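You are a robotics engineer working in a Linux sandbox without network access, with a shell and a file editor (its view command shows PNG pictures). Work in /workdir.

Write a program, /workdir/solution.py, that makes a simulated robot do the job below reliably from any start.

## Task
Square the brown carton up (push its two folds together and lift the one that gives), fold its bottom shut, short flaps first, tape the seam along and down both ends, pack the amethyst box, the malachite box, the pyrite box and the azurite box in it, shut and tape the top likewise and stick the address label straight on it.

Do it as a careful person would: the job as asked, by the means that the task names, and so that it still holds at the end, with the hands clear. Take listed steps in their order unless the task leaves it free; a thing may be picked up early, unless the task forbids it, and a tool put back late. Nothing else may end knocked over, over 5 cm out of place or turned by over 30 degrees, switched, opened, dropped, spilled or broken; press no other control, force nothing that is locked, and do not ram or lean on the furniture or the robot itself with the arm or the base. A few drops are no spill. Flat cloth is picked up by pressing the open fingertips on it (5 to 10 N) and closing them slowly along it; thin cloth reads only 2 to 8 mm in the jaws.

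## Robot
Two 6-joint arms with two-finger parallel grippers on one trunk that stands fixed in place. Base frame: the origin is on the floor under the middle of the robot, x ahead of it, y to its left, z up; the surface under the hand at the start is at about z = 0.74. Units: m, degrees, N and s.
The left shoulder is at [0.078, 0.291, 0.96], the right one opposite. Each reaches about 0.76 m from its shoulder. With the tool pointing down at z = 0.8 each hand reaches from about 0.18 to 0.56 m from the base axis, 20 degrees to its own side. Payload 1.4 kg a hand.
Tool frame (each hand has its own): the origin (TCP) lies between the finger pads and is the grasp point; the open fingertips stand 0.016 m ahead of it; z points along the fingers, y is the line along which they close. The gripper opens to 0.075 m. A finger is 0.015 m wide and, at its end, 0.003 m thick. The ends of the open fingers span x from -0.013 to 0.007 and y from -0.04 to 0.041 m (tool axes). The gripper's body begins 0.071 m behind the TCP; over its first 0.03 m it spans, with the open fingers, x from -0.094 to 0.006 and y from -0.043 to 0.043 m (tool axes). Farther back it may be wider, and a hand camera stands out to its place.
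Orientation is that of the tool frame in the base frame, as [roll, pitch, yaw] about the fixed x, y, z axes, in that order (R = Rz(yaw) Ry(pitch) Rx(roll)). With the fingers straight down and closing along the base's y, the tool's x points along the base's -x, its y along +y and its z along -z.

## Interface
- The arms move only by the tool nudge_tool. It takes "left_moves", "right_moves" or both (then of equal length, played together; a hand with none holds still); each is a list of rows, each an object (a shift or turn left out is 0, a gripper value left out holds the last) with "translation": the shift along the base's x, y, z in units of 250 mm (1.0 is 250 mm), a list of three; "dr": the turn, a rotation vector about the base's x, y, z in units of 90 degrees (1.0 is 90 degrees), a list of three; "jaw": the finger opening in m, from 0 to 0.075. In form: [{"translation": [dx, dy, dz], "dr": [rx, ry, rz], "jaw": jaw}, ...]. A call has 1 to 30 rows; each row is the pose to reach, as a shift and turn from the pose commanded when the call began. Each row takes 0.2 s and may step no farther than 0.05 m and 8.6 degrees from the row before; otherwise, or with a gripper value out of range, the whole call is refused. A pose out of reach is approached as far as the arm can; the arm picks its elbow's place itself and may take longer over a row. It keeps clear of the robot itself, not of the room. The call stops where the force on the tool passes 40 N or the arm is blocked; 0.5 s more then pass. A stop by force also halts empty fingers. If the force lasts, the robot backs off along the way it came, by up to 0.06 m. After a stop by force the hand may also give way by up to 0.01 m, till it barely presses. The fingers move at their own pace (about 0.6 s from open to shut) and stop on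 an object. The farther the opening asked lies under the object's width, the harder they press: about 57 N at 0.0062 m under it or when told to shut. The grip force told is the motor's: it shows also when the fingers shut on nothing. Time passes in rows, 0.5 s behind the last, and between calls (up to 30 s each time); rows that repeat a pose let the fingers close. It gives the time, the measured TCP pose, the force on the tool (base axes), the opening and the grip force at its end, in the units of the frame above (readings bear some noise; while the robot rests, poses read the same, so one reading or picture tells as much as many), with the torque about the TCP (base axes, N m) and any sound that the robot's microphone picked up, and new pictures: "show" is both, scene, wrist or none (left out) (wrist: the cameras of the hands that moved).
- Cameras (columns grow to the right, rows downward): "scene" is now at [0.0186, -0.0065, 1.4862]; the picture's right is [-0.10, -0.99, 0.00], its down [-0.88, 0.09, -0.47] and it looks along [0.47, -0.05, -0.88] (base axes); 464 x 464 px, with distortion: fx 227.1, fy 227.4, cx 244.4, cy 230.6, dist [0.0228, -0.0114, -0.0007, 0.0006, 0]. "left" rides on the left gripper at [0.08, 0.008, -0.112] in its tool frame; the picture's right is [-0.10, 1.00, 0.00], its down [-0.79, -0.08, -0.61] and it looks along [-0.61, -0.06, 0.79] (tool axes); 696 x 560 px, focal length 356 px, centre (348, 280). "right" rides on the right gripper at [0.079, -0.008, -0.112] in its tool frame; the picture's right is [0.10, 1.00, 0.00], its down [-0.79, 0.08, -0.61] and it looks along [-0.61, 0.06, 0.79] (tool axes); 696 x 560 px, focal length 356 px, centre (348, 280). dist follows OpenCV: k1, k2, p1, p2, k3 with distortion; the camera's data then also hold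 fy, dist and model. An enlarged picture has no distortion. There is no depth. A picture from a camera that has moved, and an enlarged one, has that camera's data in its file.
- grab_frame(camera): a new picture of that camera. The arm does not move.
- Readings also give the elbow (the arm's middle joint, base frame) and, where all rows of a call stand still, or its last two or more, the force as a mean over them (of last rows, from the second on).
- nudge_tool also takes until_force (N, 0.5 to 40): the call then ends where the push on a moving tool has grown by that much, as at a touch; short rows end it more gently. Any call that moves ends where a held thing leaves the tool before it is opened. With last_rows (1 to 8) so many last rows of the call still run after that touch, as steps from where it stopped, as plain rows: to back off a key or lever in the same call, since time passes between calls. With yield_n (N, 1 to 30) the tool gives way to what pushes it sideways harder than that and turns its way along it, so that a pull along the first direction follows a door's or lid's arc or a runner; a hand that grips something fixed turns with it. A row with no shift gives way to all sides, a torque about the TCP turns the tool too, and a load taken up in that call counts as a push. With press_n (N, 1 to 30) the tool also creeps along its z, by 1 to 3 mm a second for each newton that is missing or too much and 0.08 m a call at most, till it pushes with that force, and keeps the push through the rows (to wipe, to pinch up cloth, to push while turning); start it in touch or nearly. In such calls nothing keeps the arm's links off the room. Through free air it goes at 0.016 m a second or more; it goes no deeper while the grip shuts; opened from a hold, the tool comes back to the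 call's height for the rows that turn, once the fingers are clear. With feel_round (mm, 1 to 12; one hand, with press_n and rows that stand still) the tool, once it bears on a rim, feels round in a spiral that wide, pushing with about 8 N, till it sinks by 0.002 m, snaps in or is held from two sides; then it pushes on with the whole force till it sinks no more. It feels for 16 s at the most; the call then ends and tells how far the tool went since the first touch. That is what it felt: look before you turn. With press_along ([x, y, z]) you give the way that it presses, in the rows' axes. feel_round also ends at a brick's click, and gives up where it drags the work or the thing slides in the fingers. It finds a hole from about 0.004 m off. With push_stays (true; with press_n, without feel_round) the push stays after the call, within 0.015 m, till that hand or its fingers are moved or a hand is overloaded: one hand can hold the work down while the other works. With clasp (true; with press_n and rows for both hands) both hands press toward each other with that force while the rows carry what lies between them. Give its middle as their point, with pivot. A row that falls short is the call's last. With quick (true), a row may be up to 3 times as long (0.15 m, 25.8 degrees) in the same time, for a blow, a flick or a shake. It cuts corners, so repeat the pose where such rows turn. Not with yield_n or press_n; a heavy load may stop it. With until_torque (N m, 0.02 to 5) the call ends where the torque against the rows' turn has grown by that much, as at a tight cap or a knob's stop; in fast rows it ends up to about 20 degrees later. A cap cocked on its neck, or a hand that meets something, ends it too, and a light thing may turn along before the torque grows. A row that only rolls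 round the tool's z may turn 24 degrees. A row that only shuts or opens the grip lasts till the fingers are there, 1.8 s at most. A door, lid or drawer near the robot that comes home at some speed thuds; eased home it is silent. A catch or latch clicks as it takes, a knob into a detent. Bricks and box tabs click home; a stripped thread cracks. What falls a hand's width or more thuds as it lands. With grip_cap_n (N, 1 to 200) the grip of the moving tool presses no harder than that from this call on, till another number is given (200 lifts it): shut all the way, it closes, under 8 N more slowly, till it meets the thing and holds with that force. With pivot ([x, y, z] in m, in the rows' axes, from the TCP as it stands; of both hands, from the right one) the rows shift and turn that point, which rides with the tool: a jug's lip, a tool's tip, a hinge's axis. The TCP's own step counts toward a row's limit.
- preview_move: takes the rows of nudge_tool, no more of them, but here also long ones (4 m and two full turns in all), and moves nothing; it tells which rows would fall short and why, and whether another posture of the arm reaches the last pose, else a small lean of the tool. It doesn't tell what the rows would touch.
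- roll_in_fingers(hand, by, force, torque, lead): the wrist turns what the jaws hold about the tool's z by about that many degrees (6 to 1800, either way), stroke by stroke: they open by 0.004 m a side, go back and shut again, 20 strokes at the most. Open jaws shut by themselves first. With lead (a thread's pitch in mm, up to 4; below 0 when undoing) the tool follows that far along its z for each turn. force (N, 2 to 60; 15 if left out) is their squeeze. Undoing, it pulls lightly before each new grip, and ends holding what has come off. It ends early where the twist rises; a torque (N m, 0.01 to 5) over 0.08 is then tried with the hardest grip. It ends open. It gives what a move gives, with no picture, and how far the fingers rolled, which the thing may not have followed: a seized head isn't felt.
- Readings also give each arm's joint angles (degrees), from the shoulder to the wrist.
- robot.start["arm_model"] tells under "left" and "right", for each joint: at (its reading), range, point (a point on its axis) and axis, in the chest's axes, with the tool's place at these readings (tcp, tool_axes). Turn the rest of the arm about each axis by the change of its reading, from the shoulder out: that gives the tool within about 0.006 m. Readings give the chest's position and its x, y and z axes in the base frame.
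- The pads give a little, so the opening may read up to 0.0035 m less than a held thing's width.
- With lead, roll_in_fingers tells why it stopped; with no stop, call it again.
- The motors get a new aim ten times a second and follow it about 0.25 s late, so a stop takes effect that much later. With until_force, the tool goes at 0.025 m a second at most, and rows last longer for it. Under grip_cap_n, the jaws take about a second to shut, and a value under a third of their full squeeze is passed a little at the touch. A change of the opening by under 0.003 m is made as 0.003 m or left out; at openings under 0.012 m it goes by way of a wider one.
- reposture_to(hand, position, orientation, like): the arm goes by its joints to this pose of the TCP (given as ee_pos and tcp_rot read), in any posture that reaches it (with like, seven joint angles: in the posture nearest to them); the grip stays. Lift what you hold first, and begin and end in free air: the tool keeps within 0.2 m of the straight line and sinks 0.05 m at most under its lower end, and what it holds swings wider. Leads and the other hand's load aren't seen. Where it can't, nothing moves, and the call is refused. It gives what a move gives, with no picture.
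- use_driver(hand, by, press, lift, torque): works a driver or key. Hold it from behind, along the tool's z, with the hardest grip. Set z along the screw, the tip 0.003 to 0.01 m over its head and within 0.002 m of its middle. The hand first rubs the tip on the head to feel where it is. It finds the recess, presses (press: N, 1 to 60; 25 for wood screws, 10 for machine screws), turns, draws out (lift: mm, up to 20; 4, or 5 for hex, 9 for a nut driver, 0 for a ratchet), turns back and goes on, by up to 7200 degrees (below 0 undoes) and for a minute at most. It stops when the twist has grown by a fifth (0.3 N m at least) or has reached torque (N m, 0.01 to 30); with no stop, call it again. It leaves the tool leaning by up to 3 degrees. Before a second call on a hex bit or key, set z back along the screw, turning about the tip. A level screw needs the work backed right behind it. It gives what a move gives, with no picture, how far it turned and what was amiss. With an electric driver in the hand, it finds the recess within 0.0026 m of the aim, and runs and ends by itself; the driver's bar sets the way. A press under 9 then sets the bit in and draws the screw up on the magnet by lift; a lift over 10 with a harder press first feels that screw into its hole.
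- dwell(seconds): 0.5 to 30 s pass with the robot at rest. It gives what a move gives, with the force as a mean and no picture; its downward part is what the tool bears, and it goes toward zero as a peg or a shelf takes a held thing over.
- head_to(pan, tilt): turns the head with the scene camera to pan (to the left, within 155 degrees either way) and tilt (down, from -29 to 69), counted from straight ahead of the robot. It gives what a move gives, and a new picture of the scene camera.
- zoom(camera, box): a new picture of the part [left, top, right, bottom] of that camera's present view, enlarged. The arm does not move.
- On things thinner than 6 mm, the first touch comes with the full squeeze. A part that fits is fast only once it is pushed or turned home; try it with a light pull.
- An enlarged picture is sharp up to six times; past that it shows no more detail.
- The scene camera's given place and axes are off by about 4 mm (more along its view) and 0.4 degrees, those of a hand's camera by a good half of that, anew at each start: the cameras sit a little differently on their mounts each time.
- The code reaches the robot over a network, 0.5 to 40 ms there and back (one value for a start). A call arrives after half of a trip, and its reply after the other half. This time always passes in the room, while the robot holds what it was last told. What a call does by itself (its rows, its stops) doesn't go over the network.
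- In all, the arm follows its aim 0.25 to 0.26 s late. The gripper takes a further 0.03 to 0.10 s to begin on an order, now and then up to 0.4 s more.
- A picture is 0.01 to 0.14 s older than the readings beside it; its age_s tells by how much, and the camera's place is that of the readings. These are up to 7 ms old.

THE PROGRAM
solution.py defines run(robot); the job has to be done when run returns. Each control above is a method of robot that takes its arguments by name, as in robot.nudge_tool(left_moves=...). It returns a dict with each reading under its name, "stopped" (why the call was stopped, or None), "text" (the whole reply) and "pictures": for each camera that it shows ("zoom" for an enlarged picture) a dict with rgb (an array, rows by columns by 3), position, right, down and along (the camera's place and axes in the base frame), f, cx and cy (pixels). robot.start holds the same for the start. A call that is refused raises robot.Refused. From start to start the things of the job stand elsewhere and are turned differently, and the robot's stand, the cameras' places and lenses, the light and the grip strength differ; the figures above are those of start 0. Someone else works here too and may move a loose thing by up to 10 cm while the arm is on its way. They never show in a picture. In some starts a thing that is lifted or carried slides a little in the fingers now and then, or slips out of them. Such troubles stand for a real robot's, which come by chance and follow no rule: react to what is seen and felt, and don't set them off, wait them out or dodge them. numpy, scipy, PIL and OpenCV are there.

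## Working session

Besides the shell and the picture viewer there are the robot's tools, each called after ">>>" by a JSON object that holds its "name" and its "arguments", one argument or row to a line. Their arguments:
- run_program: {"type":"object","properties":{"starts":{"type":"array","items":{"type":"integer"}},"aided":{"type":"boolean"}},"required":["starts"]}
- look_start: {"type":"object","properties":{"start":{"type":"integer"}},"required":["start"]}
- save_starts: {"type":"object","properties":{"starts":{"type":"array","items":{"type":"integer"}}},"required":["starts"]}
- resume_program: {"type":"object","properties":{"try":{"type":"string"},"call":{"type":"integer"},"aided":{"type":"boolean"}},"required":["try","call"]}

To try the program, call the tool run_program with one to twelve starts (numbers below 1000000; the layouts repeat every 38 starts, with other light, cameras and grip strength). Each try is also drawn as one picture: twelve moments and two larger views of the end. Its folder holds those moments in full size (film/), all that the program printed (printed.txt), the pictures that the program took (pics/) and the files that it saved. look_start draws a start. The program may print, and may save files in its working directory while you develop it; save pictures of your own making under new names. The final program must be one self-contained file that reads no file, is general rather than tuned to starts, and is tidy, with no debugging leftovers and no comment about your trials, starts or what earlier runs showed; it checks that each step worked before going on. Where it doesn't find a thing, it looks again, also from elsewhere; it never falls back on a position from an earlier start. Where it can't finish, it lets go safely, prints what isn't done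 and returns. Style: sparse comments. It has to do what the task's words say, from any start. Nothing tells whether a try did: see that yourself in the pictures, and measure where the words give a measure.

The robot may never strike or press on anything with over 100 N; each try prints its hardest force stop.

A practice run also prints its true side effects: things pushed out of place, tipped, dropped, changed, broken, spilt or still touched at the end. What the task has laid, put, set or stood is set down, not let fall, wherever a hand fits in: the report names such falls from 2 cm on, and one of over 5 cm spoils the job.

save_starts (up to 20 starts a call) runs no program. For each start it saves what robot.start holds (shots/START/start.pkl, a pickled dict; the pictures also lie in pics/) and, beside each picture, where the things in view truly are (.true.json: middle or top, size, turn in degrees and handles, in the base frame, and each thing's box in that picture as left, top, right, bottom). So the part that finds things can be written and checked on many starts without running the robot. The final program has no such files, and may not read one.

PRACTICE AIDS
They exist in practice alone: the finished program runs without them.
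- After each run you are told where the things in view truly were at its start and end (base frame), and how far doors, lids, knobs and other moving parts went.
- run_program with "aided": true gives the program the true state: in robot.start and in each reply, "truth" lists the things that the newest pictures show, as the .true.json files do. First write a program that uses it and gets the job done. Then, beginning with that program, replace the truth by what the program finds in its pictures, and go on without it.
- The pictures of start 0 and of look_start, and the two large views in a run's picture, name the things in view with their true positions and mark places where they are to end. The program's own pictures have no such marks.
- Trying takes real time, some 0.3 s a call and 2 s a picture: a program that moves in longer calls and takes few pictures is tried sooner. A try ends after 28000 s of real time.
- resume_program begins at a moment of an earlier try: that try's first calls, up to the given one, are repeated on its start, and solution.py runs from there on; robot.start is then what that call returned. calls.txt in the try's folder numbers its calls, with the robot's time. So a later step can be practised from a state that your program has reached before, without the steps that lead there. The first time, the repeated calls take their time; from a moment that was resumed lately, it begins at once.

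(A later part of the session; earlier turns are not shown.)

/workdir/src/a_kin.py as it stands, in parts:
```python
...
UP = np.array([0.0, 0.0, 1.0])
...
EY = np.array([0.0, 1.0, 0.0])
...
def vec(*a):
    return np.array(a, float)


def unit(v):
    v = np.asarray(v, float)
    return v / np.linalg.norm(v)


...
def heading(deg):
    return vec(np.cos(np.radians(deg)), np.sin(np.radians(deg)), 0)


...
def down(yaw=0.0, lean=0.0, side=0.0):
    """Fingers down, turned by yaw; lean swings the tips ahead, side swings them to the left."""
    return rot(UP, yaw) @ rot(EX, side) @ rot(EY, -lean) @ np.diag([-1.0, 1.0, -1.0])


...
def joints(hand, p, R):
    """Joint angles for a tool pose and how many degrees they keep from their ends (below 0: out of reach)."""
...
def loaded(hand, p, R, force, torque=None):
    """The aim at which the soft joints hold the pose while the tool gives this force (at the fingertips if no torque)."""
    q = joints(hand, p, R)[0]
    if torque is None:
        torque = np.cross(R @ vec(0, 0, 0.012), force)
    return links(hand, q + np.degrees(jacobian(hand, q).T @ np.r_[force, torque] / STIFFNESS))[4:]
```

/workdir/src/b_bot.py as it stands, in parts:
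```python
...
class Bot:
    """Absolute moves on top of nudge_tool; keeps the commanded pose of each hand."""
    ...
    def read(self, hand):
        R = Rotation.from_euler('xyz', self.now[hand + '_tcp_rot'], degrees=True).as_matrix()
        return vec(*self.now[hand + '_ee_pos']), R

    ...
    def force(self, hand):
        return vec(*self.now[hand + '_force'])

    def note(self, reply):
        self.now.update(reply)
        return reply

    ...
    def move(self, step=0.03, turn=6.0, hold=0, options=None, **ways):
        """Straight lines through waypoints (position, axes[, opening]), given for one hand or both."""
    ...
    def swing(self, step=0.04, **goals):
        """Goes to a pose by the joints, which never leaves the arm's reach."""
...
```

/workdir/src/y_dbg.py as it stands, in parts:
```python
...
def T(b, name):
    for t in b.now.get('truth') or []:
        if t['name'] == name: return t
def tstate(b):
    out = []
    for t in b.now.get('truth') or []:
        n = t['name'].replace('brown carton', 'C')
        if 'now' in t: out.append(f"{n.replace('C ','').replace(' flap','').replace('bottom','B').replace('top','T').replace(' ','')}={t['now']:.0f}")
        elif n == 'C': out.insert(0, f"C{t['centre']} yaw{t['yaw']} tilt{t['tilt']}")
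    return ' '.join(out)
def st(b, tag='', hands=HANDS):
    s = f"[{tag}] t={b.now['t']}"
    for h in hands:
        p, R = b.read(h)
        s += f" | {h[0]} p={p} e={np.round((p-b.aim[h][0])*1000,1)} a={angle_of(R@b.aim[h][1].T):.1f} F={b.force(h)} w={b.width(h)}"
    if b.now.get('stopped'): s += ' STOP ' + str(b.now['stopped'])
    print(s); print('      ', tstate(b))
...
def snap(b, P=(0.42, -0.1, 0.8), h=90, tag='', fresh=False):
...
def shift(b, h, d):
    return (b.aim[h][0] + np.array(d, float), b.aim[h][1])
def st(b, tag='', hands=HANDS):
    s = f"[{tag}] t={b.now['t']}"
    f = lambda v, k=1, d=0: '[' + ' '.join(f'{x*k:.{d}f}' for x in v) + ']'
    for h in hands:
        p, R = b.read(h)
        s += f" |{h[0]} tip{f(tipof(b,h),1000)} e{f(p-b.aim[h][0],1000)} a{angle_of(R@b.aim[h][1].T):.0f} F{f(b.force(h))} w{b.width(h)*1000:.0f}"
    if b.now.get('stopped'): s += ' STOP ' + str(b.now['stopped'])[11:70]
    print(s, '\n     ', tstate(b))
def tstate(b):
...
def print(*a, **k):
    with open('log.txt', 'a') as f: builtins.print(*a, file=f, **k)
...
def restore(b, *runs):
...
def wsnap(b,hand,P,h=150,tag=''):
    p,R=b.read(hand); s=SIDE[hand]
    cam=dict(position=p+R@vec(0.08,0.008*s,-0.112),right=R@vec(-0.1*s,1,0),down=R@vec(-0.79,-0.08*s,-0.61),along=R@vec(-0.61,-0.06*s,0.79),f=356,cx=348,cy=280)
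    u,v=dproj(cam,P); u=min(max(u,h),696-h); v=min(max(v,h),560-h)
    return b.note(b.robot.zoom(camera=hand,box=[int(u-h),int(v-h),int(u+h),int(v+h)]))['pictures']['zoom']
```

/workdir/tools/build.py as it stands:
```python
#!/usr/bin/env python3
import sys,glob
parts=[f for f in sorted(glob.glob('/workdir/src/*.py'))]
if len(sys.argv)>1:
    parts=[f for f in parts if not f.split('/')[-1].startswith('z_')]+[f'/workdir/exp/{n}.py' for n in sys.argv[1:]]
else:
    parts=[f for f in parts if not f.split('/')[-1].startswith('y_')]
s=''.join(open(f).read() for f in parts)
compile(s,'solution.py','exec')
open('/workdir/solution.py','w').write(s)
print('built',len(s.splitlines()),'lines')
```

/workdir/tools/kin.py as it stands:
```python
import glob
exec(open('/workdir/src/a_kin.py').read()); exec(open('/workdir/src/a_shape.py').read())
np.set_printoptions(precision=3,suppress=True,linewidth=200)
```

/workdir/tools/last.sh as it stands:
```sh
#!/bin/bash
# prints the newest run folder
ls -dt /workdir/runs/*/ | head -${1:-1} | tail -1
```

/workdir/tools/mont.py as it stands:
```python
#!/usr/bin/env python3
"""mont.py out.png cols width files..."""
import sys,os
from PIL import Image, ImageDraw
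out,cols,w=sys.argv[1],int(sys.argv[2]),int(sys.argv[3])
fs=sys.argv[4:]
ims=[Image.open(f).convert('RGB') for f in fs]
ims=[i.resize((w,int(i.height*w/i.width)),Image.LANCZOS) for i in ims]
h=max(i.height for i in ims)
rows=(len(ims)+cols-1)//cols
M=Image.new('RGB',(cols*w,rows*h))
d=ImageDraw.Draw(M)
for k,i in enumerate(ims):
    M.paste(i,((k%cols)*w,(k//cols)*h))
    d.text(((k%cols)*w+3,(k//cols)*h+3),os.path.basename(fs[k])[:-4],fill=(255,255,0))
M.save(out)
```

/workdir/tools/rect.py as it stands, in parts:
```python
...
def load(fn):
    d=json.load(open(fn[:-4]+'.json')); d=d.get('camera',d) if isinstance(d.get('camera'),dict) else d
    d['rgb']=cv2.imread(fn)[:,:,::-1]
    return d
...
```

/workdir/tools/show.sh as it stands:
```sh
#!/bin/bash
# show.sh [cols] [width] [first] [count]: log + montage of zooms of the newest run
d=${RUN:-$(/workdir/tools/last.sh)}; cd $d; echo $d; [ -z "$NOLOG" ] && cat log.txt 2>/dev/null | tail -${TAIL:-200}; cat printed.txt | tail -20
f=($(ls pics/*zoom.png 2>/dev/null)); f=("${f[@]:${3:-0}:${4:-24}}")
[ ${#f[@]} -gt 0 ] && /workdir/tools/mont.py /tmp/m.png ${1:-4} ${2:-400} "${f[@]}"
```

View /workdir/start0/pics/000_scene.png

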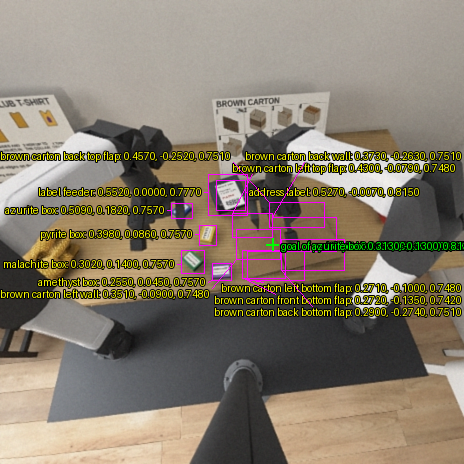

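```bash
cd /workdir && python3 -c "
import json
d=json.load(open('shots/4/pics/'+sorted(f for f in __import__('os').listdir('shots/4/pics') if 'scene' in f and 'true' in f)[0]))
for k,v in d.items():
    if k!='things': print(k,v)
for t in d['things']: print(t)
"; ls runs; cat exp/sq4.py; cat exp/gun0.py
```

```text
time_s 0.0
{'name': 'brown carton', 'centre': [0.43, -0.035, 0.742], 'size': [0.21, 0.096, 0.004], 'yaw': -90.0, 'tilt': 0, 'foot_top_z': [0.74, 0.743]}
{'name': 'amethyst box', 'centre': [0.335, 0.172, 0.757], 'size': [0.062, 0.046, 0.034], 'yaw': -85.0, 'tilt': 0, 'foot_top_z': [0.74, 0.774], 'box': [212, 251, 230, 267]}
{'name': 'brown carton inside', 'top': [0.387, -0.035, 0.813], 'size': [0.198, 0.128], 'yaw': -90.0}
{'name': 'malachite box', 'centre': [0.328, 0.37, 0.757], 'size': [0.062, 0.046, 0.034], 'yaw': -53.0, 'tilt': 0, 'foot_top_z': [0.74, 0.774], 'box': [161, 241, 182, 260]}
{'name': 'pyrite box', 'centre': [0.577, 0.111, 0.757], 'size': [0.062, 0.046, 0.034], 'yaw': 16.0, 'tilt': 0, 'foot_top_z': [0.74, 0.774], 'box': [244, 204, 255, 220]}
{'name': 'azurite box', 'centre': [0.462, 0.319, 0.757], 'size': [0.062, 0.046, 0.034], 'yaw': -9.0, 'tilt': 0, 'foot_top_z': [0.74, 0.774], 'box': [187, 216, 201, 234]}
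{'name': 'address label', 'centre': [0.56, 0.22, 0.815], 'size': [0.076, 0.114, 0.0], 'yaw': -90.0, 'tilt': 0, 'foot_top_z': [0.814, 0.816], 'box': [211, 191, 236, 215]}
{'name': 'brown carton left bottom flap', 'centre': [0.35, 0.0, 0.748], 'handles': [[0.322, -0.022, 0.749]], 'moves': 'turns', 'axis': [0.0, -1.0, 0.03], 'pivot': [0.385, 0.0, 0.748], 'now': 0.0, 'shut_open': [90.0, 0.0], 'box': [247, 254, 285, 276]}
{'name': 'brown carton front bottom flap', 'centre': [0.346, -0.035, 0.742], 'handles': [[0.318, -0.001, 0.742]], 'moves': 'turns', 'axis': [0.0, 1.0, 0.0], 'pivot': [0.381, -0.035, 0.742], 'now': 0.0, 'shut_open': [90.0, 0.0], 'box': [246, 262, 301, 283]}
{'name': 'brown carton left wall', 'centre': [0.429, 0.0, 0.748], 'moves': 'turns', 'axis': [-1.0, 0.0, 0.0], 'pivot': [0.43, -0.07, 0.749], 'now': 2.0, 'shut_open': [90.0, 0.0], 'box': [250, 247, 286, 260]}
{'name': 'brown carton back bottom flap', 'centre': [0.346, -0.175, 0.751], 'handles': [[0.318, -0.209, 0.751]], 'moves': 'turns', 'axis': [0.0, -1.0, 0.0], 'pivot': [0.381, -0.175, 0.751], 'now': 0.0, 'shut_open': [90.0, 0.0], 'box': [284, 262, 342, 291]}
{'name': 'brown carton back wall', 'centre': [0.43, -0.175, 0.751], 'moves': 'turns', 'axis': [-1.0, 0.0, 0.0], 'pivot': [0.43, -0.28, 0.749], 'now': 178.0, 'shut_open': [90.0, 0.0], 'box': [285, 242, 343, 272]}
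{'name': 'brown carton left top flap', 'centre': [0.509, 0.0, 0.748], 'handles': [[0.537, 0.0, 0.748]], 'moves': 'turns', 'axis': [0.0, 1.0, -0.03], 'pivot': [0.474, 0.0, 0.748], 'now': 0.0, 'shut_open': [90.0, 0.0]}
{'name': 'brown carton front top flap', 'centre': [0.513, -0.035, 0.742], 'handles': [[0.541, -0.035, 0.742]], 'moves': 'turns', 'axis': [0.0, -1.0, 0.0], 'pivot': [0.478, -0.035, 0.742], 'now': 0.0, 'shut_open': [90.0, 0.0]}
{'name': 'label feeder', 'centre': [0.586, 0.22, 0.777], 'size': [0.12, 0.118, 0.075], 'yaw': -90.0, 'tilt': 0, 'foot_top_z': [0.74, 0.815], 'box': [210, 186, 242, 220]}
{'name': 'brown carton back top flap', 'centre': [0.513, -0.175, 0.751], 'handles': [[0.541, -0.175, 0.751]], 'moves': 'turns', 'axis': [0.0, 1.0, 0.0], 'pivot': [0.478, -0.175, 0.751], 'now': 0.0, 'shut_open': [90.0, 0.0], 'box': [301, 228, 341, 249]}
002_start1
004_start0
005_start18
006_start14
006_start7
007_start18
008_start18
009_start25
010_start25
011_start25
012_start4
013_start4
014_start4
015_start4
016_start4
017_start4
018_start4
019_start4
020_start4
021_start4
022_start4
023_start4
024_start4
025_start4
026_start4
027_start4

def run(robot):
    b=Bot(robot)
    C=(0.43,-0.05,0.80); cx=0.43; yB=-0.135; RR=down(-90,0)
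    def fold(a,r=0.14): return vec(cx,yB-r*np.cos(np.radians(a))-0.006,0.737+r*np.sin(np.radians(a)))
    st(b,'start')
    for k in range(2):
        b.note(robot.dwell(seconds=30)); st(b,'dwell',['right'])
    for a in (100,85,70,60,50,40):
        b.move(right=[tp(fold(a,0.135)+vec(0,-0.02*(a<75),0),RR)],step=0.01); st(b,f'back {a}',['right'])
    b.move(right=[tp(fold(40)+vec(0,-0.03,0.08),RR)],step=0.01); st(b,f'off',['right'])
    b.note(robot.dwell(seconds=30)); st(b,'dwell',['right'])
    snap(b,C,90,'rel')

ROLLER=vec(0.142,-0.051,0)
def gunframe(t,phi):
    t=unit(t); d=-UP; c,s=np.cos(np.radians(phi)),np.sin(np.radians(phi))
    gx=c*d+s*t; gy=s*d-c*t
    return np.column_stack([gx,gy,np.cross(gx,gy)])
GRIP=vec(-0.062,-0.017,0.0); LEAN=40
def held(P,G):
    return P+G@(GRIP-ROLLER), G@down(0,LEAN)
def roller(b):
    p,R=b.read('right'); G=R@down(0,LEAN).T
    return p-G@(GRIP-ROLLER)
def gunst(b,tag):
    print(f'[{tag}]', 'roller',np.round(roller(b)*1000),'F',b.force('right'),b.now.get('sound') or '',tstate(b)[:38],b.now.get('stopped') or '')
def takegun(b,c=(0.464,-0.406,0.769),yaw=10):
    G=rot(UP,yaw); P=vec(*c)+G@ROLLER
    p,R=held(P,G)
    b.swing(right=(p+vec(0,0,0.12),R,0.06))
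    b.move(right=[(p+vec(0,0,0.03),R),(p,R)],step=0.02); gunst(b,'at gun')
    b.grip('right',0,5); gunst(b,'grip')
    b.move(right=[(p+vec(0,0,0.02),R)],step=0.01); gunst(b,'lift')
    b.move(right=[(p+vec(0,0,0.2),R)],step=0.03); gunst(b,'lift')
WEIGHT=4.5; COM=vec(0.02,-0.005,-0.003)
def gaim(P,G,push=None):
    p,R=held(P,G); f=vec(0,0,0) if push is None else vec(*push)
    return loaded('right',p,R,f+UP*WEIGHT,np.cross(P-p,f)+np.cross(P+G@(COM-ROLLER)-p,UP*WEIGHT))
```

```bash
cd /workdir && ls pics runs/002_start1 runs/002_start1/pics runs/004_start0/pics | head -80; cat exp/sq3.py exp/hk1.py
```

```text
pics:

runs/002_start1:
pics

runs/002_start1/pics:
000_left.json
000_left.png
000_right.json
000_right.png
000_scene.json
000_scene.png

runs/004_start0/pics:
000_left.json
000_left.png
000_right.json
000_right.png
000_scene.json
000_scene.png
001_left.json
001_left.png
001_right.json
001_right.png
001_scene.json
001_scene.png
002_scene.json
002_scene.png
003_zoom.json
003_zoom.png
004_zoom.json
004_zoom.png
005_zoom.json
005_zoom.png
006_zoom.json
006_zoom.png
007_scene.json
007_scene.png
008_scene.json
008_scene.png

def run(robot):
    b=Bot(robot)
    C=(0.43,-0.05,0.80); cx=0.43; yB=-0.135; RR=down(-90,0)
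    def fold(a,r=0.125): return vec(cx,yB-r*np.cos(np.radians(a))-0.004,0.737+r*np.sin(np.radians(a)))
    snap(b,C,90,'start')
    def release(tag):
        for k in range(3):
            b.move(right=[tp((cx,tipof(b,'right')[1]-0.055,0.89),RR)],step=0.012); st(b,'releasing '+tag,['right'])
        b.note(robot.dwell(seconds=6)); st(b,'later',['right'])
    release('90')
    for top in (110,125):
        a0=T(b,'brown carton left wall')['now']; cy=T(b,'brown carton')['centre'][1]
        z=0.737+0.14*np.sin(np.radians(a0))-0.012
        b.move(right=[tp((cx,min(tipof(b,'right')[1],cy-0.13-0.14*np.cos(np.radians(a0))),z),RR)])
        b.move(right=[tp(fold(a,0.135)+vec(0,0.012,-0.005),RR) for a in np.arange(a0,top+1,5)],step=0.012); st(b,f'at {top}',['right'])
        snap(b,C,90,'top')
        release(str(top))
    snap(b,C,90,'rel')

def pt(P,R,c): return P-R@vec(*c),R
def run(robot):
    b=Bot(robot); cx=0.43; yL=0.072
    b.note(robot.head_to(pan=-5,tilt=58))
    C=(0.40,-0.1,0.82)
    J=0.07; RR=down(0,0,14); cR=(-0.003,-J/2,0.010)
    def L(th): return vec(cx,yL-0.06*min(1,(1-np.cos(np.radians(th)))/0.4),0.746)
    def Fo(th): return L(th)+vec(0,-0.214-0.14*np.cos(np.radians(th)),0.14*np.sin(np.radians(th)))
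    def RL(th): return down(0,0,-np.interp(th,[20,70],[8,33]))
    cL=(-0.003,-0.004,0.010)
    b.swing(left=(*pt(L(0)+vec(0,0.015,0.12),RL(0),cL),0),right=(*pt(Fo(0)+vec(0,-0.015,0.12),RR,cR),J))
    b.move(left=[pt(L(0)+vec(0,0.015,0.03),RL(0),cL),pt(L(0)+vec(0,0.015,-0.004),RL(0),cL)],right=[pt(Fo(0)+vec(0,-0.015,0.03),RR,cR),pt(Fo(0)+vec(0,-0.015,-0.004),RR,cR)],step=0.015)
    st(b,'down')
    for th,f in ((0,2),(1,18),(10,18),(20,16),(30,10),(45,6),(60,4),(75,3),(90,2)):
        u=unit(L(th)-Fo(th))
        b.move(step=0.008,turn=3,left=[loaded('left',*pt(L(th),RL(th),cL),vec(0,-f*u[1],-3))],right=[loaded('right',*pt(Fo(th),RR,cR),f*u+vec(0,0,-2*(th<2)))]); st(b,f'open {th} {f}')
    hold=loaded('right',*pt(Fo(90)+vec(0,0,-0.012),RR,cR),vec(0,2,-10),np.cross(RR@vec(0,J/2,0.016),vec(0,0,-10)))
    b.move(right=[hold],step=0.008); snap(b,C,80,'press')
    b.move(left=[pt(L(90)+vec(0,0.02,0.01),RL(90),cL),pt(L(90)+vec(-0.02,0.04,0.07),RL(90),cL)]); st(b,'left off')
    f=TF(b,'left bottom flap'); H=vec(*f['pivot']); H[2]=0.775
    R=frame(rot(UP,-35)@rot(EY,28)@EX,UP)
    def P(a,r=0.05): return H+r*vec(-np.cos(np.radians(a)),-np.sin(np.radians(a)),0)+0.006*vec(-np.sin(np.radians(a)),np.cos(np.radians(a)),0)
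    b.swing(left=tp(P(-25)+UP*0.05,R)); b.move(left=[tp(P(-20),R)]); st(b,'pre')
    for a in (15,45,70,90,110,125):
        b.move(left=[tp(P(a),R)],step=0.008); st(b,f'fold {a}')
    snap(b,C,80,'in')
    b.move(left=[tp(P(100)+vec(-0.03,0.02,0.005),R),tp(P(90)+vec(-0.05,0.1,0.06),R)],step=0.015); snap(b,C,80,'left out')
    b.move(right=[pt(Fo(90)+vec(0,-0.01,0.0),RR,cR),pt(Fo(90)+vec(0,-0.03,0.05),RR,cR)],step=0.015); snap(b,C,80,'right out')
    b.note(robot.dwell(seconds=10)); st(b,'later')
```

View /workdir/runs/004_start0/pics/003_zoom.png

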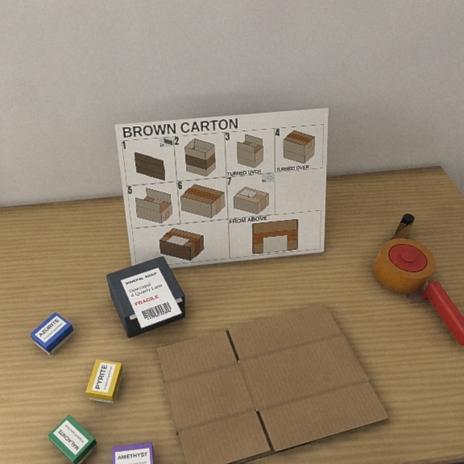

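```bash
cd /workdir && tools/mont.py /tmp/m.png 2 600 runs/004_start0/pics/00[3456]_zoom.png
```

```text
(no output)
```

View /tmp/m.png

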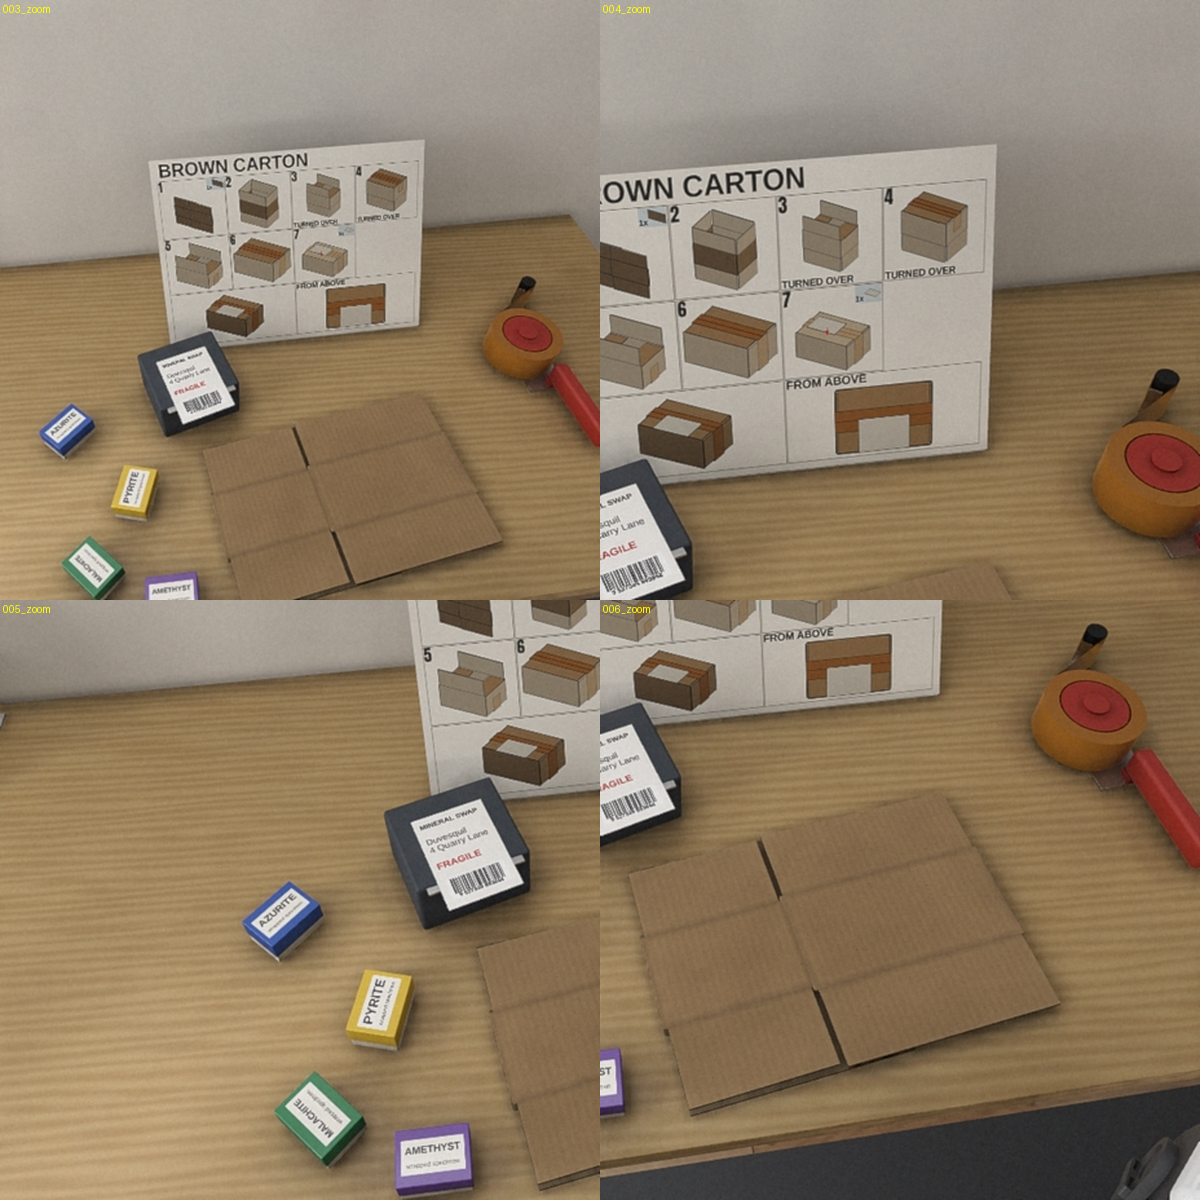

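```bash
cd /workdir && cat > exp/op1.py <<'EOF'

def pt(P,R,c): return P-R@vec(*c),R
def at(b,h,c):
    p,R=b.read(h); return p+R@vec(*c)
def settle(b,goals,tol=0.0007,n=4):
    for k in range(n):
        err={h:(P-at(b,h,c)) for h,(P,c) in goals.items()}
        if all(abs(e[2])<tol for e in err.values()): break
        b.move(**{h:[shift(b,h,e*vec(0.5,0.5,0.9))] for h,e in err.items()})
    return {h:np.round((P-at(b,h,c))*1000,1) for h,(P,c) in goals.items()}
def run(robot):
    b=Bot(robot)
    b.note(robot.head_to(pan=-5,tilt=58))
    th=lambda: (T(b,'brown carton left wall') or {'now':180-T(b,'brown carton back wall')['now']})['now']
    J=0.07; RR=down(0,0,16); cR=(-0.003,-J/2,0.016); RL=down(0,0,-36); cL=(-0.003,-0.003,0.016)
    c=T(b,'brown carton'); e=heading(c['yaw']); c=vec(*c['centre'][:2],0.74)
    L=c-e*0.105; F0=c+e*0.245
    b.swing(left=(*pt(L-e*0.012+UP*0.08,RL,cL),0),right=(*pt(F0+e*0.012+UP*0.08,RR,cR),J))
    b.move(left=[pt(L-e*0.012+UP*0.02,RL,cL)],right=[pt(F0+e*0.012+UP*0.02,RR,cR)]); 
    for z in (0.01,0.0,-0.005,-0.01,-0.015):
        b.move(left=[pt(L-e*0.012+UP*z,RL,cL)],right=[pt(F0+e*0.012+UP*z,RR,cR)],step=0.01); print(z,at(b,'left',cL),at(b,'right',cR),b.force('left'),b.force('right'))
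    zl,zr=at(b,'left',cL)[2],at(b,'right',cR)[2]
    wsnap(b,'left',at(b,'left',cL),50); wsnap(b,'right',at(b,'right',cR),50)
    L[2]=zl; F0[2]=zr+0.008
    b.move(left=[pt(L-e*0.012-UP*0.004,RL,cL)],right=[pt(F0+e*0.012,RR,cR)])
    print(settle(b,dict(right=(F0+e*0.010,cR))))
    off=b.aim['right'][0]-pt(F0+e*0.010,RR,cR)[0]; print('off',off)
    def go(f,z): b.move(step=0.012,turn=4,left=[loaded('left',*pt(L,RL,cL),e*f-UP*3)],right=[loaded('right',*pt(F0+UP*(z+off[2]),RR,cR),-e*f+UP*0)])
    for f in (0,2,4,8,12,16,20):
        go(f,0); print(f,th(),at(b,'left',cL),at(b,'right',cR),b.force('left'),b.force('right'))
        if f in (4,12): wsnap(b,'left',at(b,'left',cL),50); wsnap(b,'right',at(b,'right',cR),50)
        if f>=8:
            go(f,0.02); print('  lift',f,th(),at(b,'left',cL),at(b,'right',cR),tstate(b)[:50])
            if th()>6: break
    snap(b,(0.43,-0.1,0.78),80,'end')
EOF
python3 tools/build.py op1; cat > /tmp/r.py <<'EOF'
exec(open('/workdir/tools/kin.py').read())
for h,p,R in (('left',vec(0.43,0.09,0.755),down(0,0,-36)),('right',vec(0.43,-0.26,0.765),down(0,0,16))): print(joints(h,p,R))
EOF
python3 /tmp/r.py
```

```text
built 403 lines
(array([15.178, 50.709, 93.892, 24.629, 55.439, 18.537]), np.float64(53.439107131722025))
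(array([-0.804, 45.594, 93.502, 41.134, 74.002, -0.837]), np.float64(46.86631883775941))
```

>>> {"name": "run_program", "arguments": {
  "starts": [4],
  "aided": true
}}

```text
start 4: the program ran to its end; ended at 19 s after 28 calls; force stops 0; side effects: swap carton is still touched; swap carton right is still touched; swap carton back is still touched; picture: runs/028_start4/film.png
truly, at the start (base frame, m): brown carton middle [0.43, -0.035, 0.742], turned -90.0 degrees; amethyst box middle [0.335, 0.172, 0.757], turned -85.0 degrees; brown carton inside top [0.387, -0.035, 0.813], turned -90.0 degrees; malachite box middle [0.328, 0.37, 0.757], turned -53.0 degrees; pyrite box middle [0.577, 0.111, 0.757], turned 16.0 degrees; azurite box middle [0.462, 0.319, 0.757], turned -9.0 degrees; address label middle [0.56, 0.22, 0.815], turned -90.0 degrees; brown carton left bottom flap middle [0.35, 0.0, 0.748], turned to 0.0 degrees (shut 90.0, open 0.0); brown carton front bottom flap middle [0.346, -0.035, 0.742], turned to 0.0 degrees (shut 90.0, open 0.0); brown carton left wall middle [0.429, 0.0, 0.748], turned to 2.0 degrees (shut 90.0, open 0.0); brown carton back bottom flap middle [0.346, -0.175, 0.751], turned to 0.0 degrees (shut 90.0, open 0.0); brown carton back wall middle [0.43, -0.175, 0.751], turned to 178.0 degrees (shut 90.0, open 0.0); brown carton left top flap middle [0.509, 0.0, 0.748], turned to 0.0 degrees (shut 90.0, open 0.0); brown carton front top flap middle [0.513, -0.035, 0.742], turned to 0.0 degrees (shut 90.0, open 0.0); label feeder middle [0.586, 0.22, 0.777], turned -90.0 degrees; brown carton back top flap middle [0.513, -0.175, 0.751], turned to 0.0 degrees (shut 90.0, open 0.0)
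truly, at the end (base frame, m): brown carton middle [0.43, -0.032, 0.742], turned -90.0 degrees; amethyst box middle [0.335, 0.172, 0.757], turned -85.0 degrees; brown carton inside top [0.388, -0.032, 0.813], turned -90.0 degrees; malachite box middle [0.328, 0.37, 0.757], turned -53.0 degrees; pyrite box middle [0.577, 0.111, 0.757], turned 16.0 degrees; azurite box middle [0.462, 0.319, 0.757], turned -9.0 degrees; address label middle [0.56, 0.22, 0.815], turned -90.0 degrees; brown carton right wall middle [0.43, -0.207, 0.754], turned to 9.9 degrees (shut 90.0, open 0.0); brown carton left wall middle [0.43, 0.004, 0.758], turned to 9.9 degrees (shut 90.0, open 0.0); brown carton back wall middle [0.43, -0.17, 0.77], turned to 170.1 degrees (shut 90.0, open 0.0); brown carton right bottom flap middle [0.351, -0.207, 0.754], turned to -0.0 degrees (shut 90.0, open 0.0); brown carton right top flap middle [0.51, -0.206, 0.754], turned to -0.0 degrees (shut 90.0, open 0.0); brown carton left bottom flap middle [0.35, 0.004, 0.758], turned to 0.0 degrees (shut 90.0, open 0.0); brown carton back bottom flap middle [0.347, -0.17, 0.77], turned to 0.0 degrees (shut 90.0, open 0.0); brown carton left top flap middle [0.51, 0.004, 0.758], turned to 0.0 degrees (shut 90.0, open 0.0); brown carton back top flap middle [0.514, -0.17, 0.77], turned to 0.0 degrees (shut 90.0, open 0.0)
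truly, parts that move: brown carton left bottom flap turns from 90 (shut) to 0 (open) degrees: 0 at the start, 0 to 0 on the way, 0 at the end; brown carton front bottom flap turns from 90 (shut) to 0 (open) degrees: 0 at the start, 0 to 0 on the way, 0 at the end; brown carton left wall turns from 90 (shut) to 0 (open) degrees: 2 at the start, 2 to 9.9 on the way, 9.9 at the end; brown carton back bottom flap turns from 90 (shut) to 0 (open) degrees: 0 at the start, 0 to 0 on the way, 0 at the end; brown carton back wall turns from 90 (shut) to 0 (open) degrees: 178 at the start, 170.1 to 178 on the way, 170.1 at the end; brown carton left top flap turns from 90 (shut) to 0 (open) degrees: 0 at the start, 0 to 0 on the way, 0 at the end; brown carton front top flap turns from 90 (shut) to 0 (open) degrees: 0 at the start, 0 to 0 on the way, 0 at the end; brown carton back top flap turns from 90 (shut) to 0 (open) degrees: 0 at the start, 0 to 0 on the way, 0 at the end
```

```bash
cd /workdir && tools/show.sh 4 400
```

```text
/workdir/runs/028_start4/
0.01 [0.4334 0.0829 0.7531] [ 0.4331 -0.2939  0.7526] [0.3 1.2 0.8] [ 0.5 -0.2  0.2]
0.0 [0.4329 0.0828 0.7445] [ 0.432  -0.2935  0.7415] [-1.   0.9  3.7] [-0.4 -0.7  0.3]
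-0.005 [0.4328 0.0826 0.7442] [ 0.4329 -0.2935  0.7394] [-4.2  2.4  4.8] [-0.3  0.   3.1]
-0.01 [0.4329 0.0826 0.7442] [ 0.433  -0.2939  0.739 ] [-2.4  3.1  5.3] [-0.2 -0.7  5.5]
-0.015 [0.4328 0.0828 0.7441] [ 0.4334 -0.2937  0.7388] [-4.3  4.3  7.7] [ 0.6 -1.4  6.9]
{'right': array([-0.1,  1.3, -0.4])}
off [0.0001 0.0012 0.0028]
0 2.0 [0.4328 0.0824 0.7439] [ 0.4295 -0.2825  0.7473] [1.1 5.9 6.6] [ 0.3 -1.   0. ]
2 2.0 [0.4303 0.071  0.7444] [ 0.4289 -0.274   0.7479] [-2.   3.   4.2] [ 2.7 -1.5 -1.2]
4 2.0 [0.4303 0.0706 0.7448] [ 0.4291 -0.2724  0.748 ] [-0.6  3.8  2.4] [ 2.  -3.3  0. ]
8 2.0 [0.4302 0.0694 0.7459] [ 0.428  -0.2707  0.7487] [ 1.8  8.  -0.4] [-1.8 -5.6  0.3]
  lift 8 2.0 [0.43   0.0697 0.7454] [ 0.4275 -0.2701  0.7664] C[0.43, -0.031, 0.747] y-90 t3 W 2/2/178 B(l/r/f/b
12 4.8 [0.4297 0.0685 0.7456] [ 0.4307 -0.2688  0.7545] [-3.2 12.7  2.1] [ -1.4 -11.1   0.4]
  lift 12 4.8 [0.4298 0.0687 0.7458] [ 0.427  -0.2687  0.7655] C[0.429, -0.031, 0.745] y-90 t2 W 5/5/175 B(l/r/f/
16 5.3 [0.4295 0.0665 0.7461] [ 0.4285 -0.2676  0.7556] [ 0.9 15.5  3.4] [ -0.8 -14.2   1.2]
  lift 16 9.9 [0.4297 0.0658 0.7462] [ 0.4292 -0.2671  0.7677] C[0.43, -0.032, 0.742] y-90 t0 W 10/10/170 B(l/r/f
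[end] t=18.9 |l tip[430 68 744] e[6 49 -21] a11 F[1 14 3] w0 |r tip[429 -234 779] e[7 -59 -21] a13 F[1 -14 0] w71 
      C[0.43, -0.032, 0.742] y-90 t0 W 10/?/170 B(l/r/f/b) 0/-0/0/0 T(l/r/f/b) 0/?/0/0
```

View /tmp/m.png

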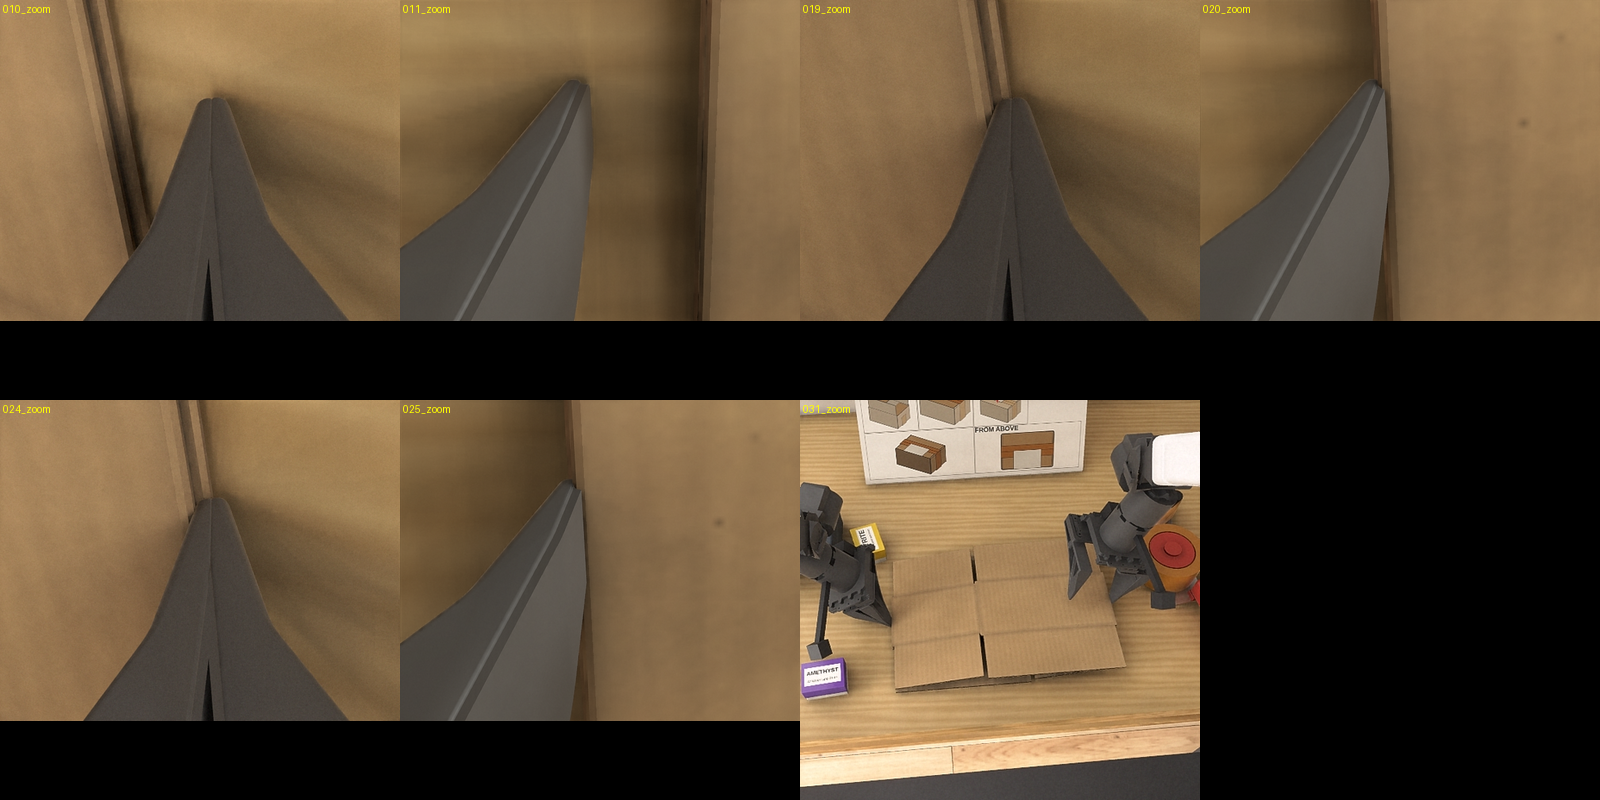

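```bash
cd /workdir && cat runs/028_start4/calls.txt | tail -5 | cut -c1-150; cat > exp/op0.py <<'EOF'

def pt(P,R,c): return P-R@vec(*c),R
def at(b,h,c):
    p,R=b.read(h); return p+R@vec(*c)
def th(b): return (T(b,'brown carton left wall') or {'now':180-(T(b,'brown carton back wall') or {'now':999})['now']})['now']
def cs(a): return np.cos(np.radians(a))
def sn(a): return np.sin(np.radians(a))
EOF
cat > exp/op2.py <<'EOF'

def run(robot):
    b=Bot(robot); restore(b,'028_start4')
    J=0.07; RR=down(0,0,16); cR=(-0.003,-J/2,0.016); RL=down(0,0,-36); cL=(-0.003,-0.003,0.016)
    e=-EY; L0=vec(0.43,0.07,0.744); F0=vec(0.43,-0.28,0.744); C=(0.43,-0.12,0.8)
    def F(a): return F0+UP*0.14*sn(a)
    def L(a): return L0+e*0.14*(1-cs(a))
    for a,f in ((20,12),(30,8),(45,5),(60,4),(75,3),(90,2.5)):
        u=unit(L(a)-F(a))
        b.move(step=0.012,turn=4,left=[loaded('left',*pt(L(a),RL,cL),e*f-UP*3)],right=[loaded('right',*pt(F(a),RR,cR),u*f)]); st(b,f'open {a}')
    snap(b,C,80,'90')
    cN=(-0.003,J/2,0.016)
    N=at(b,'right',cN); N[2]=0.888; R2=down(0,0,8)
    b.move(right=[loaded('right',*pt(N,R2,cN),vec(0,2,-8))],step=0.01); st(b,'press')
    b.move(left=[pt(L(90)-e*0.08+UP*0.04,RL,cL),pt(L0-e*0.05+UP*0.15,RL,cL)]); st(b,'left off')
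    for a in (100,115,130,145,160,170,178):
        b.move(right=[loaded('right',*pt(N+vec(0,-0.14*cs(a),0.14*(sn(a)-1)),R2,cN),vec(0,0,-7))],step=0.012); st(b,f'over {a}',['right'])
    snap(b,C,80,'flat')
    for a in (160,140,120,100,90,80,70):
        b.move(right=[pt(N+vec(0,-0.14*cs(a),0.14*(sn(a)-1)+0.004),R2,cN)],step=0.012); st(b,f'back {a}',['right'])
    b.move(right=[shift(b,'right',(0,-0.03,0.05))]); snap(b,C,80,'free')
EOF
python3 tools/build.py op0 op2
```

```text
24 17.0 s nudge_tool
25 18.0 s nudge_tool
26 18.9 s nudge_tool
27 19.0 s grab_frame
28 19.0 s zoom
built 396 lines
```

>>> {"name": "resume_program", "arguments": {
  "try": "028_start4",
  "call": 27,
  "aided": true
}}

```text
start 4: the program ran to its end; ended at 49 s after 27 calls; force stops 0; side effects: none; picture: runs/029_start4/film.png
truly, at the start (base frame, m): brown carton middle [0.43, -0.035, 0.742], turned -90.0 degrees; amethyst box middle [0.335, 0.172, 0.757], turned -85.0 degrees; brown carton inside top [0.387, -0.035, 0.813], turned -90.0 degrees; malachite box middle [0.328, 0.37, 0.757], turned -53.0 degrees; pyrite box middle [0.577, 0.111, 0.757], turned 16.0 degrees; azurite box middle [0.462, 0.319, 0.757], turned -9.0 degrees; address label middle [0.56, 0.22, 0.815], turned -90.0 degrees; brown carton left bottom flap middle [0.35, 0.0, 0.748], turned to 0.0 degrees (shut 90.0, open 0.0); brown carton front bottom flap middle [0.346, -0.035, 0.742], turned to 0.0 degrees (shut 90.0, open 0.0); brown carton left wall middle [0.429, 0.0, 0.748], turned to 2.0 degrees (shut 90.0, open 0.0); brown carton back bottom flap middle [0.346, -0.175, 0.751], turned to 0.0 degrees (shut 90.0, open 0.0); brown carton back wall middle [0.43, -0.175, 0.751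], turned to 178.0 degrees (shut 90.0, open 0.0); brown carton left top flap middle [0.509, 0.0, 0.748], turned to 0.0 degrees (shut 90.0, open 0.0); brown carton front top flap middle [0.513, -0.035, 0.742], turned to 0.0 degrees (shut 90.0, open 0.0); label feeder middle [0.586, 0.22, 0.777], turned -90.0 degrees; brown carton back top flap middle [0.513, -0.175, 0.751], turned to 0.0 degrees (shut 90.0, open 0.0)
truly, at the end (base frame, m): brown carton middle [0.433, -0.067, 0.742], turned -91.0 degrees; amethyst box middle [0.335, 0.172, 0.757], turned -85.0 degrees; brown carton inside top [0.39, -0.067, 0.813], turned -91.0 degrees; malachite box middle [0.328, 0.37, 0.757], turned -53.0 degrees; pyrite box middle [0.577, 0.111, 0.757], turned 16.0 degrees; azurite box middle [0.462, 0.319, 0.757], turned -9.0 degrees; address label middle [0.56, 0.22, 0.815], turned -90.0 degrees; red tape gun middle [0.464, -0.406, 0.769], turned 10.0 degrees; brown carton right wall middle [0.431, -0.242, 0.744], turned to 2.0 degrees (shut 90.0, open 0.0); brown carton left wall middle [0.433, -0.032, 0.748], turned to 2.0 degrees (shut 90.0, open 0.0); label feeder middle [0.586, 0.22, 0.777], turned -90.0 degrees; brown carton left bottom flap middle [0.353, -0.031, 0.749], turned to -0.9 degrees (shut 90.0, open 0.0); brown carton right bottom flap middle [0.351, -0.241, 0.744], turned to 0.3 degrees (shut 90.0, open 0.0); brown carton back wall middle [0.431, -0.207, 0.751], turned to 178.0 degrees (shut 90.0, open 0.0); brown carton right top flap middle [0.511, -0.243, 0.745], turned to 0.9 degrees (shut 90.0, open 0.0); brown carton left top flap middle [0.513, -0.033, 0.749], turned to -1.0 degrees (shut 90.0, open 0.0)
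truly, parts that move: brown carton left bottom flap turns from 90 (shut) to 0 (open) degrees: 0 at the start, -0.9 to 0 on the way, -0.9 at the end; brown carton front bottom flap turns from 90 (shut) to 0 (open) degrees: 0 at the start, 0 to 0.6 on the way, 0.6 at the end; brown carton left wall turns from 90 (shut) to 0 (open) degrees: 2 at the start, 2 to 11.7 on the way, 2 at the end; brown carton back bottom flap turns from 90 (shut) to 0 (open) degrees: 0 at the start, 0 to 0.1 on the way, 0.1 at the end; brown carton back wall turns from 90 (shut) to 0 (open) degrees: 178 at the start, 168.3 to 178 on the way, 178 at the end; brown carton left top flap turns from 90 (shut) to 0 (open) degrees: 0 at the start, -1 to 0 on the way, -1 at the end; brown carton front top flap turns from 90 (shut) to 0 (open) degrees: 0 at the start, 0 to 0.8 on the way, 0.8 at the end; brown carton back top flap turns from 90 (shut) to 0 (open) degrees: 0 at the start, -0.5 to 0 on the way, -0.5 at the end
```

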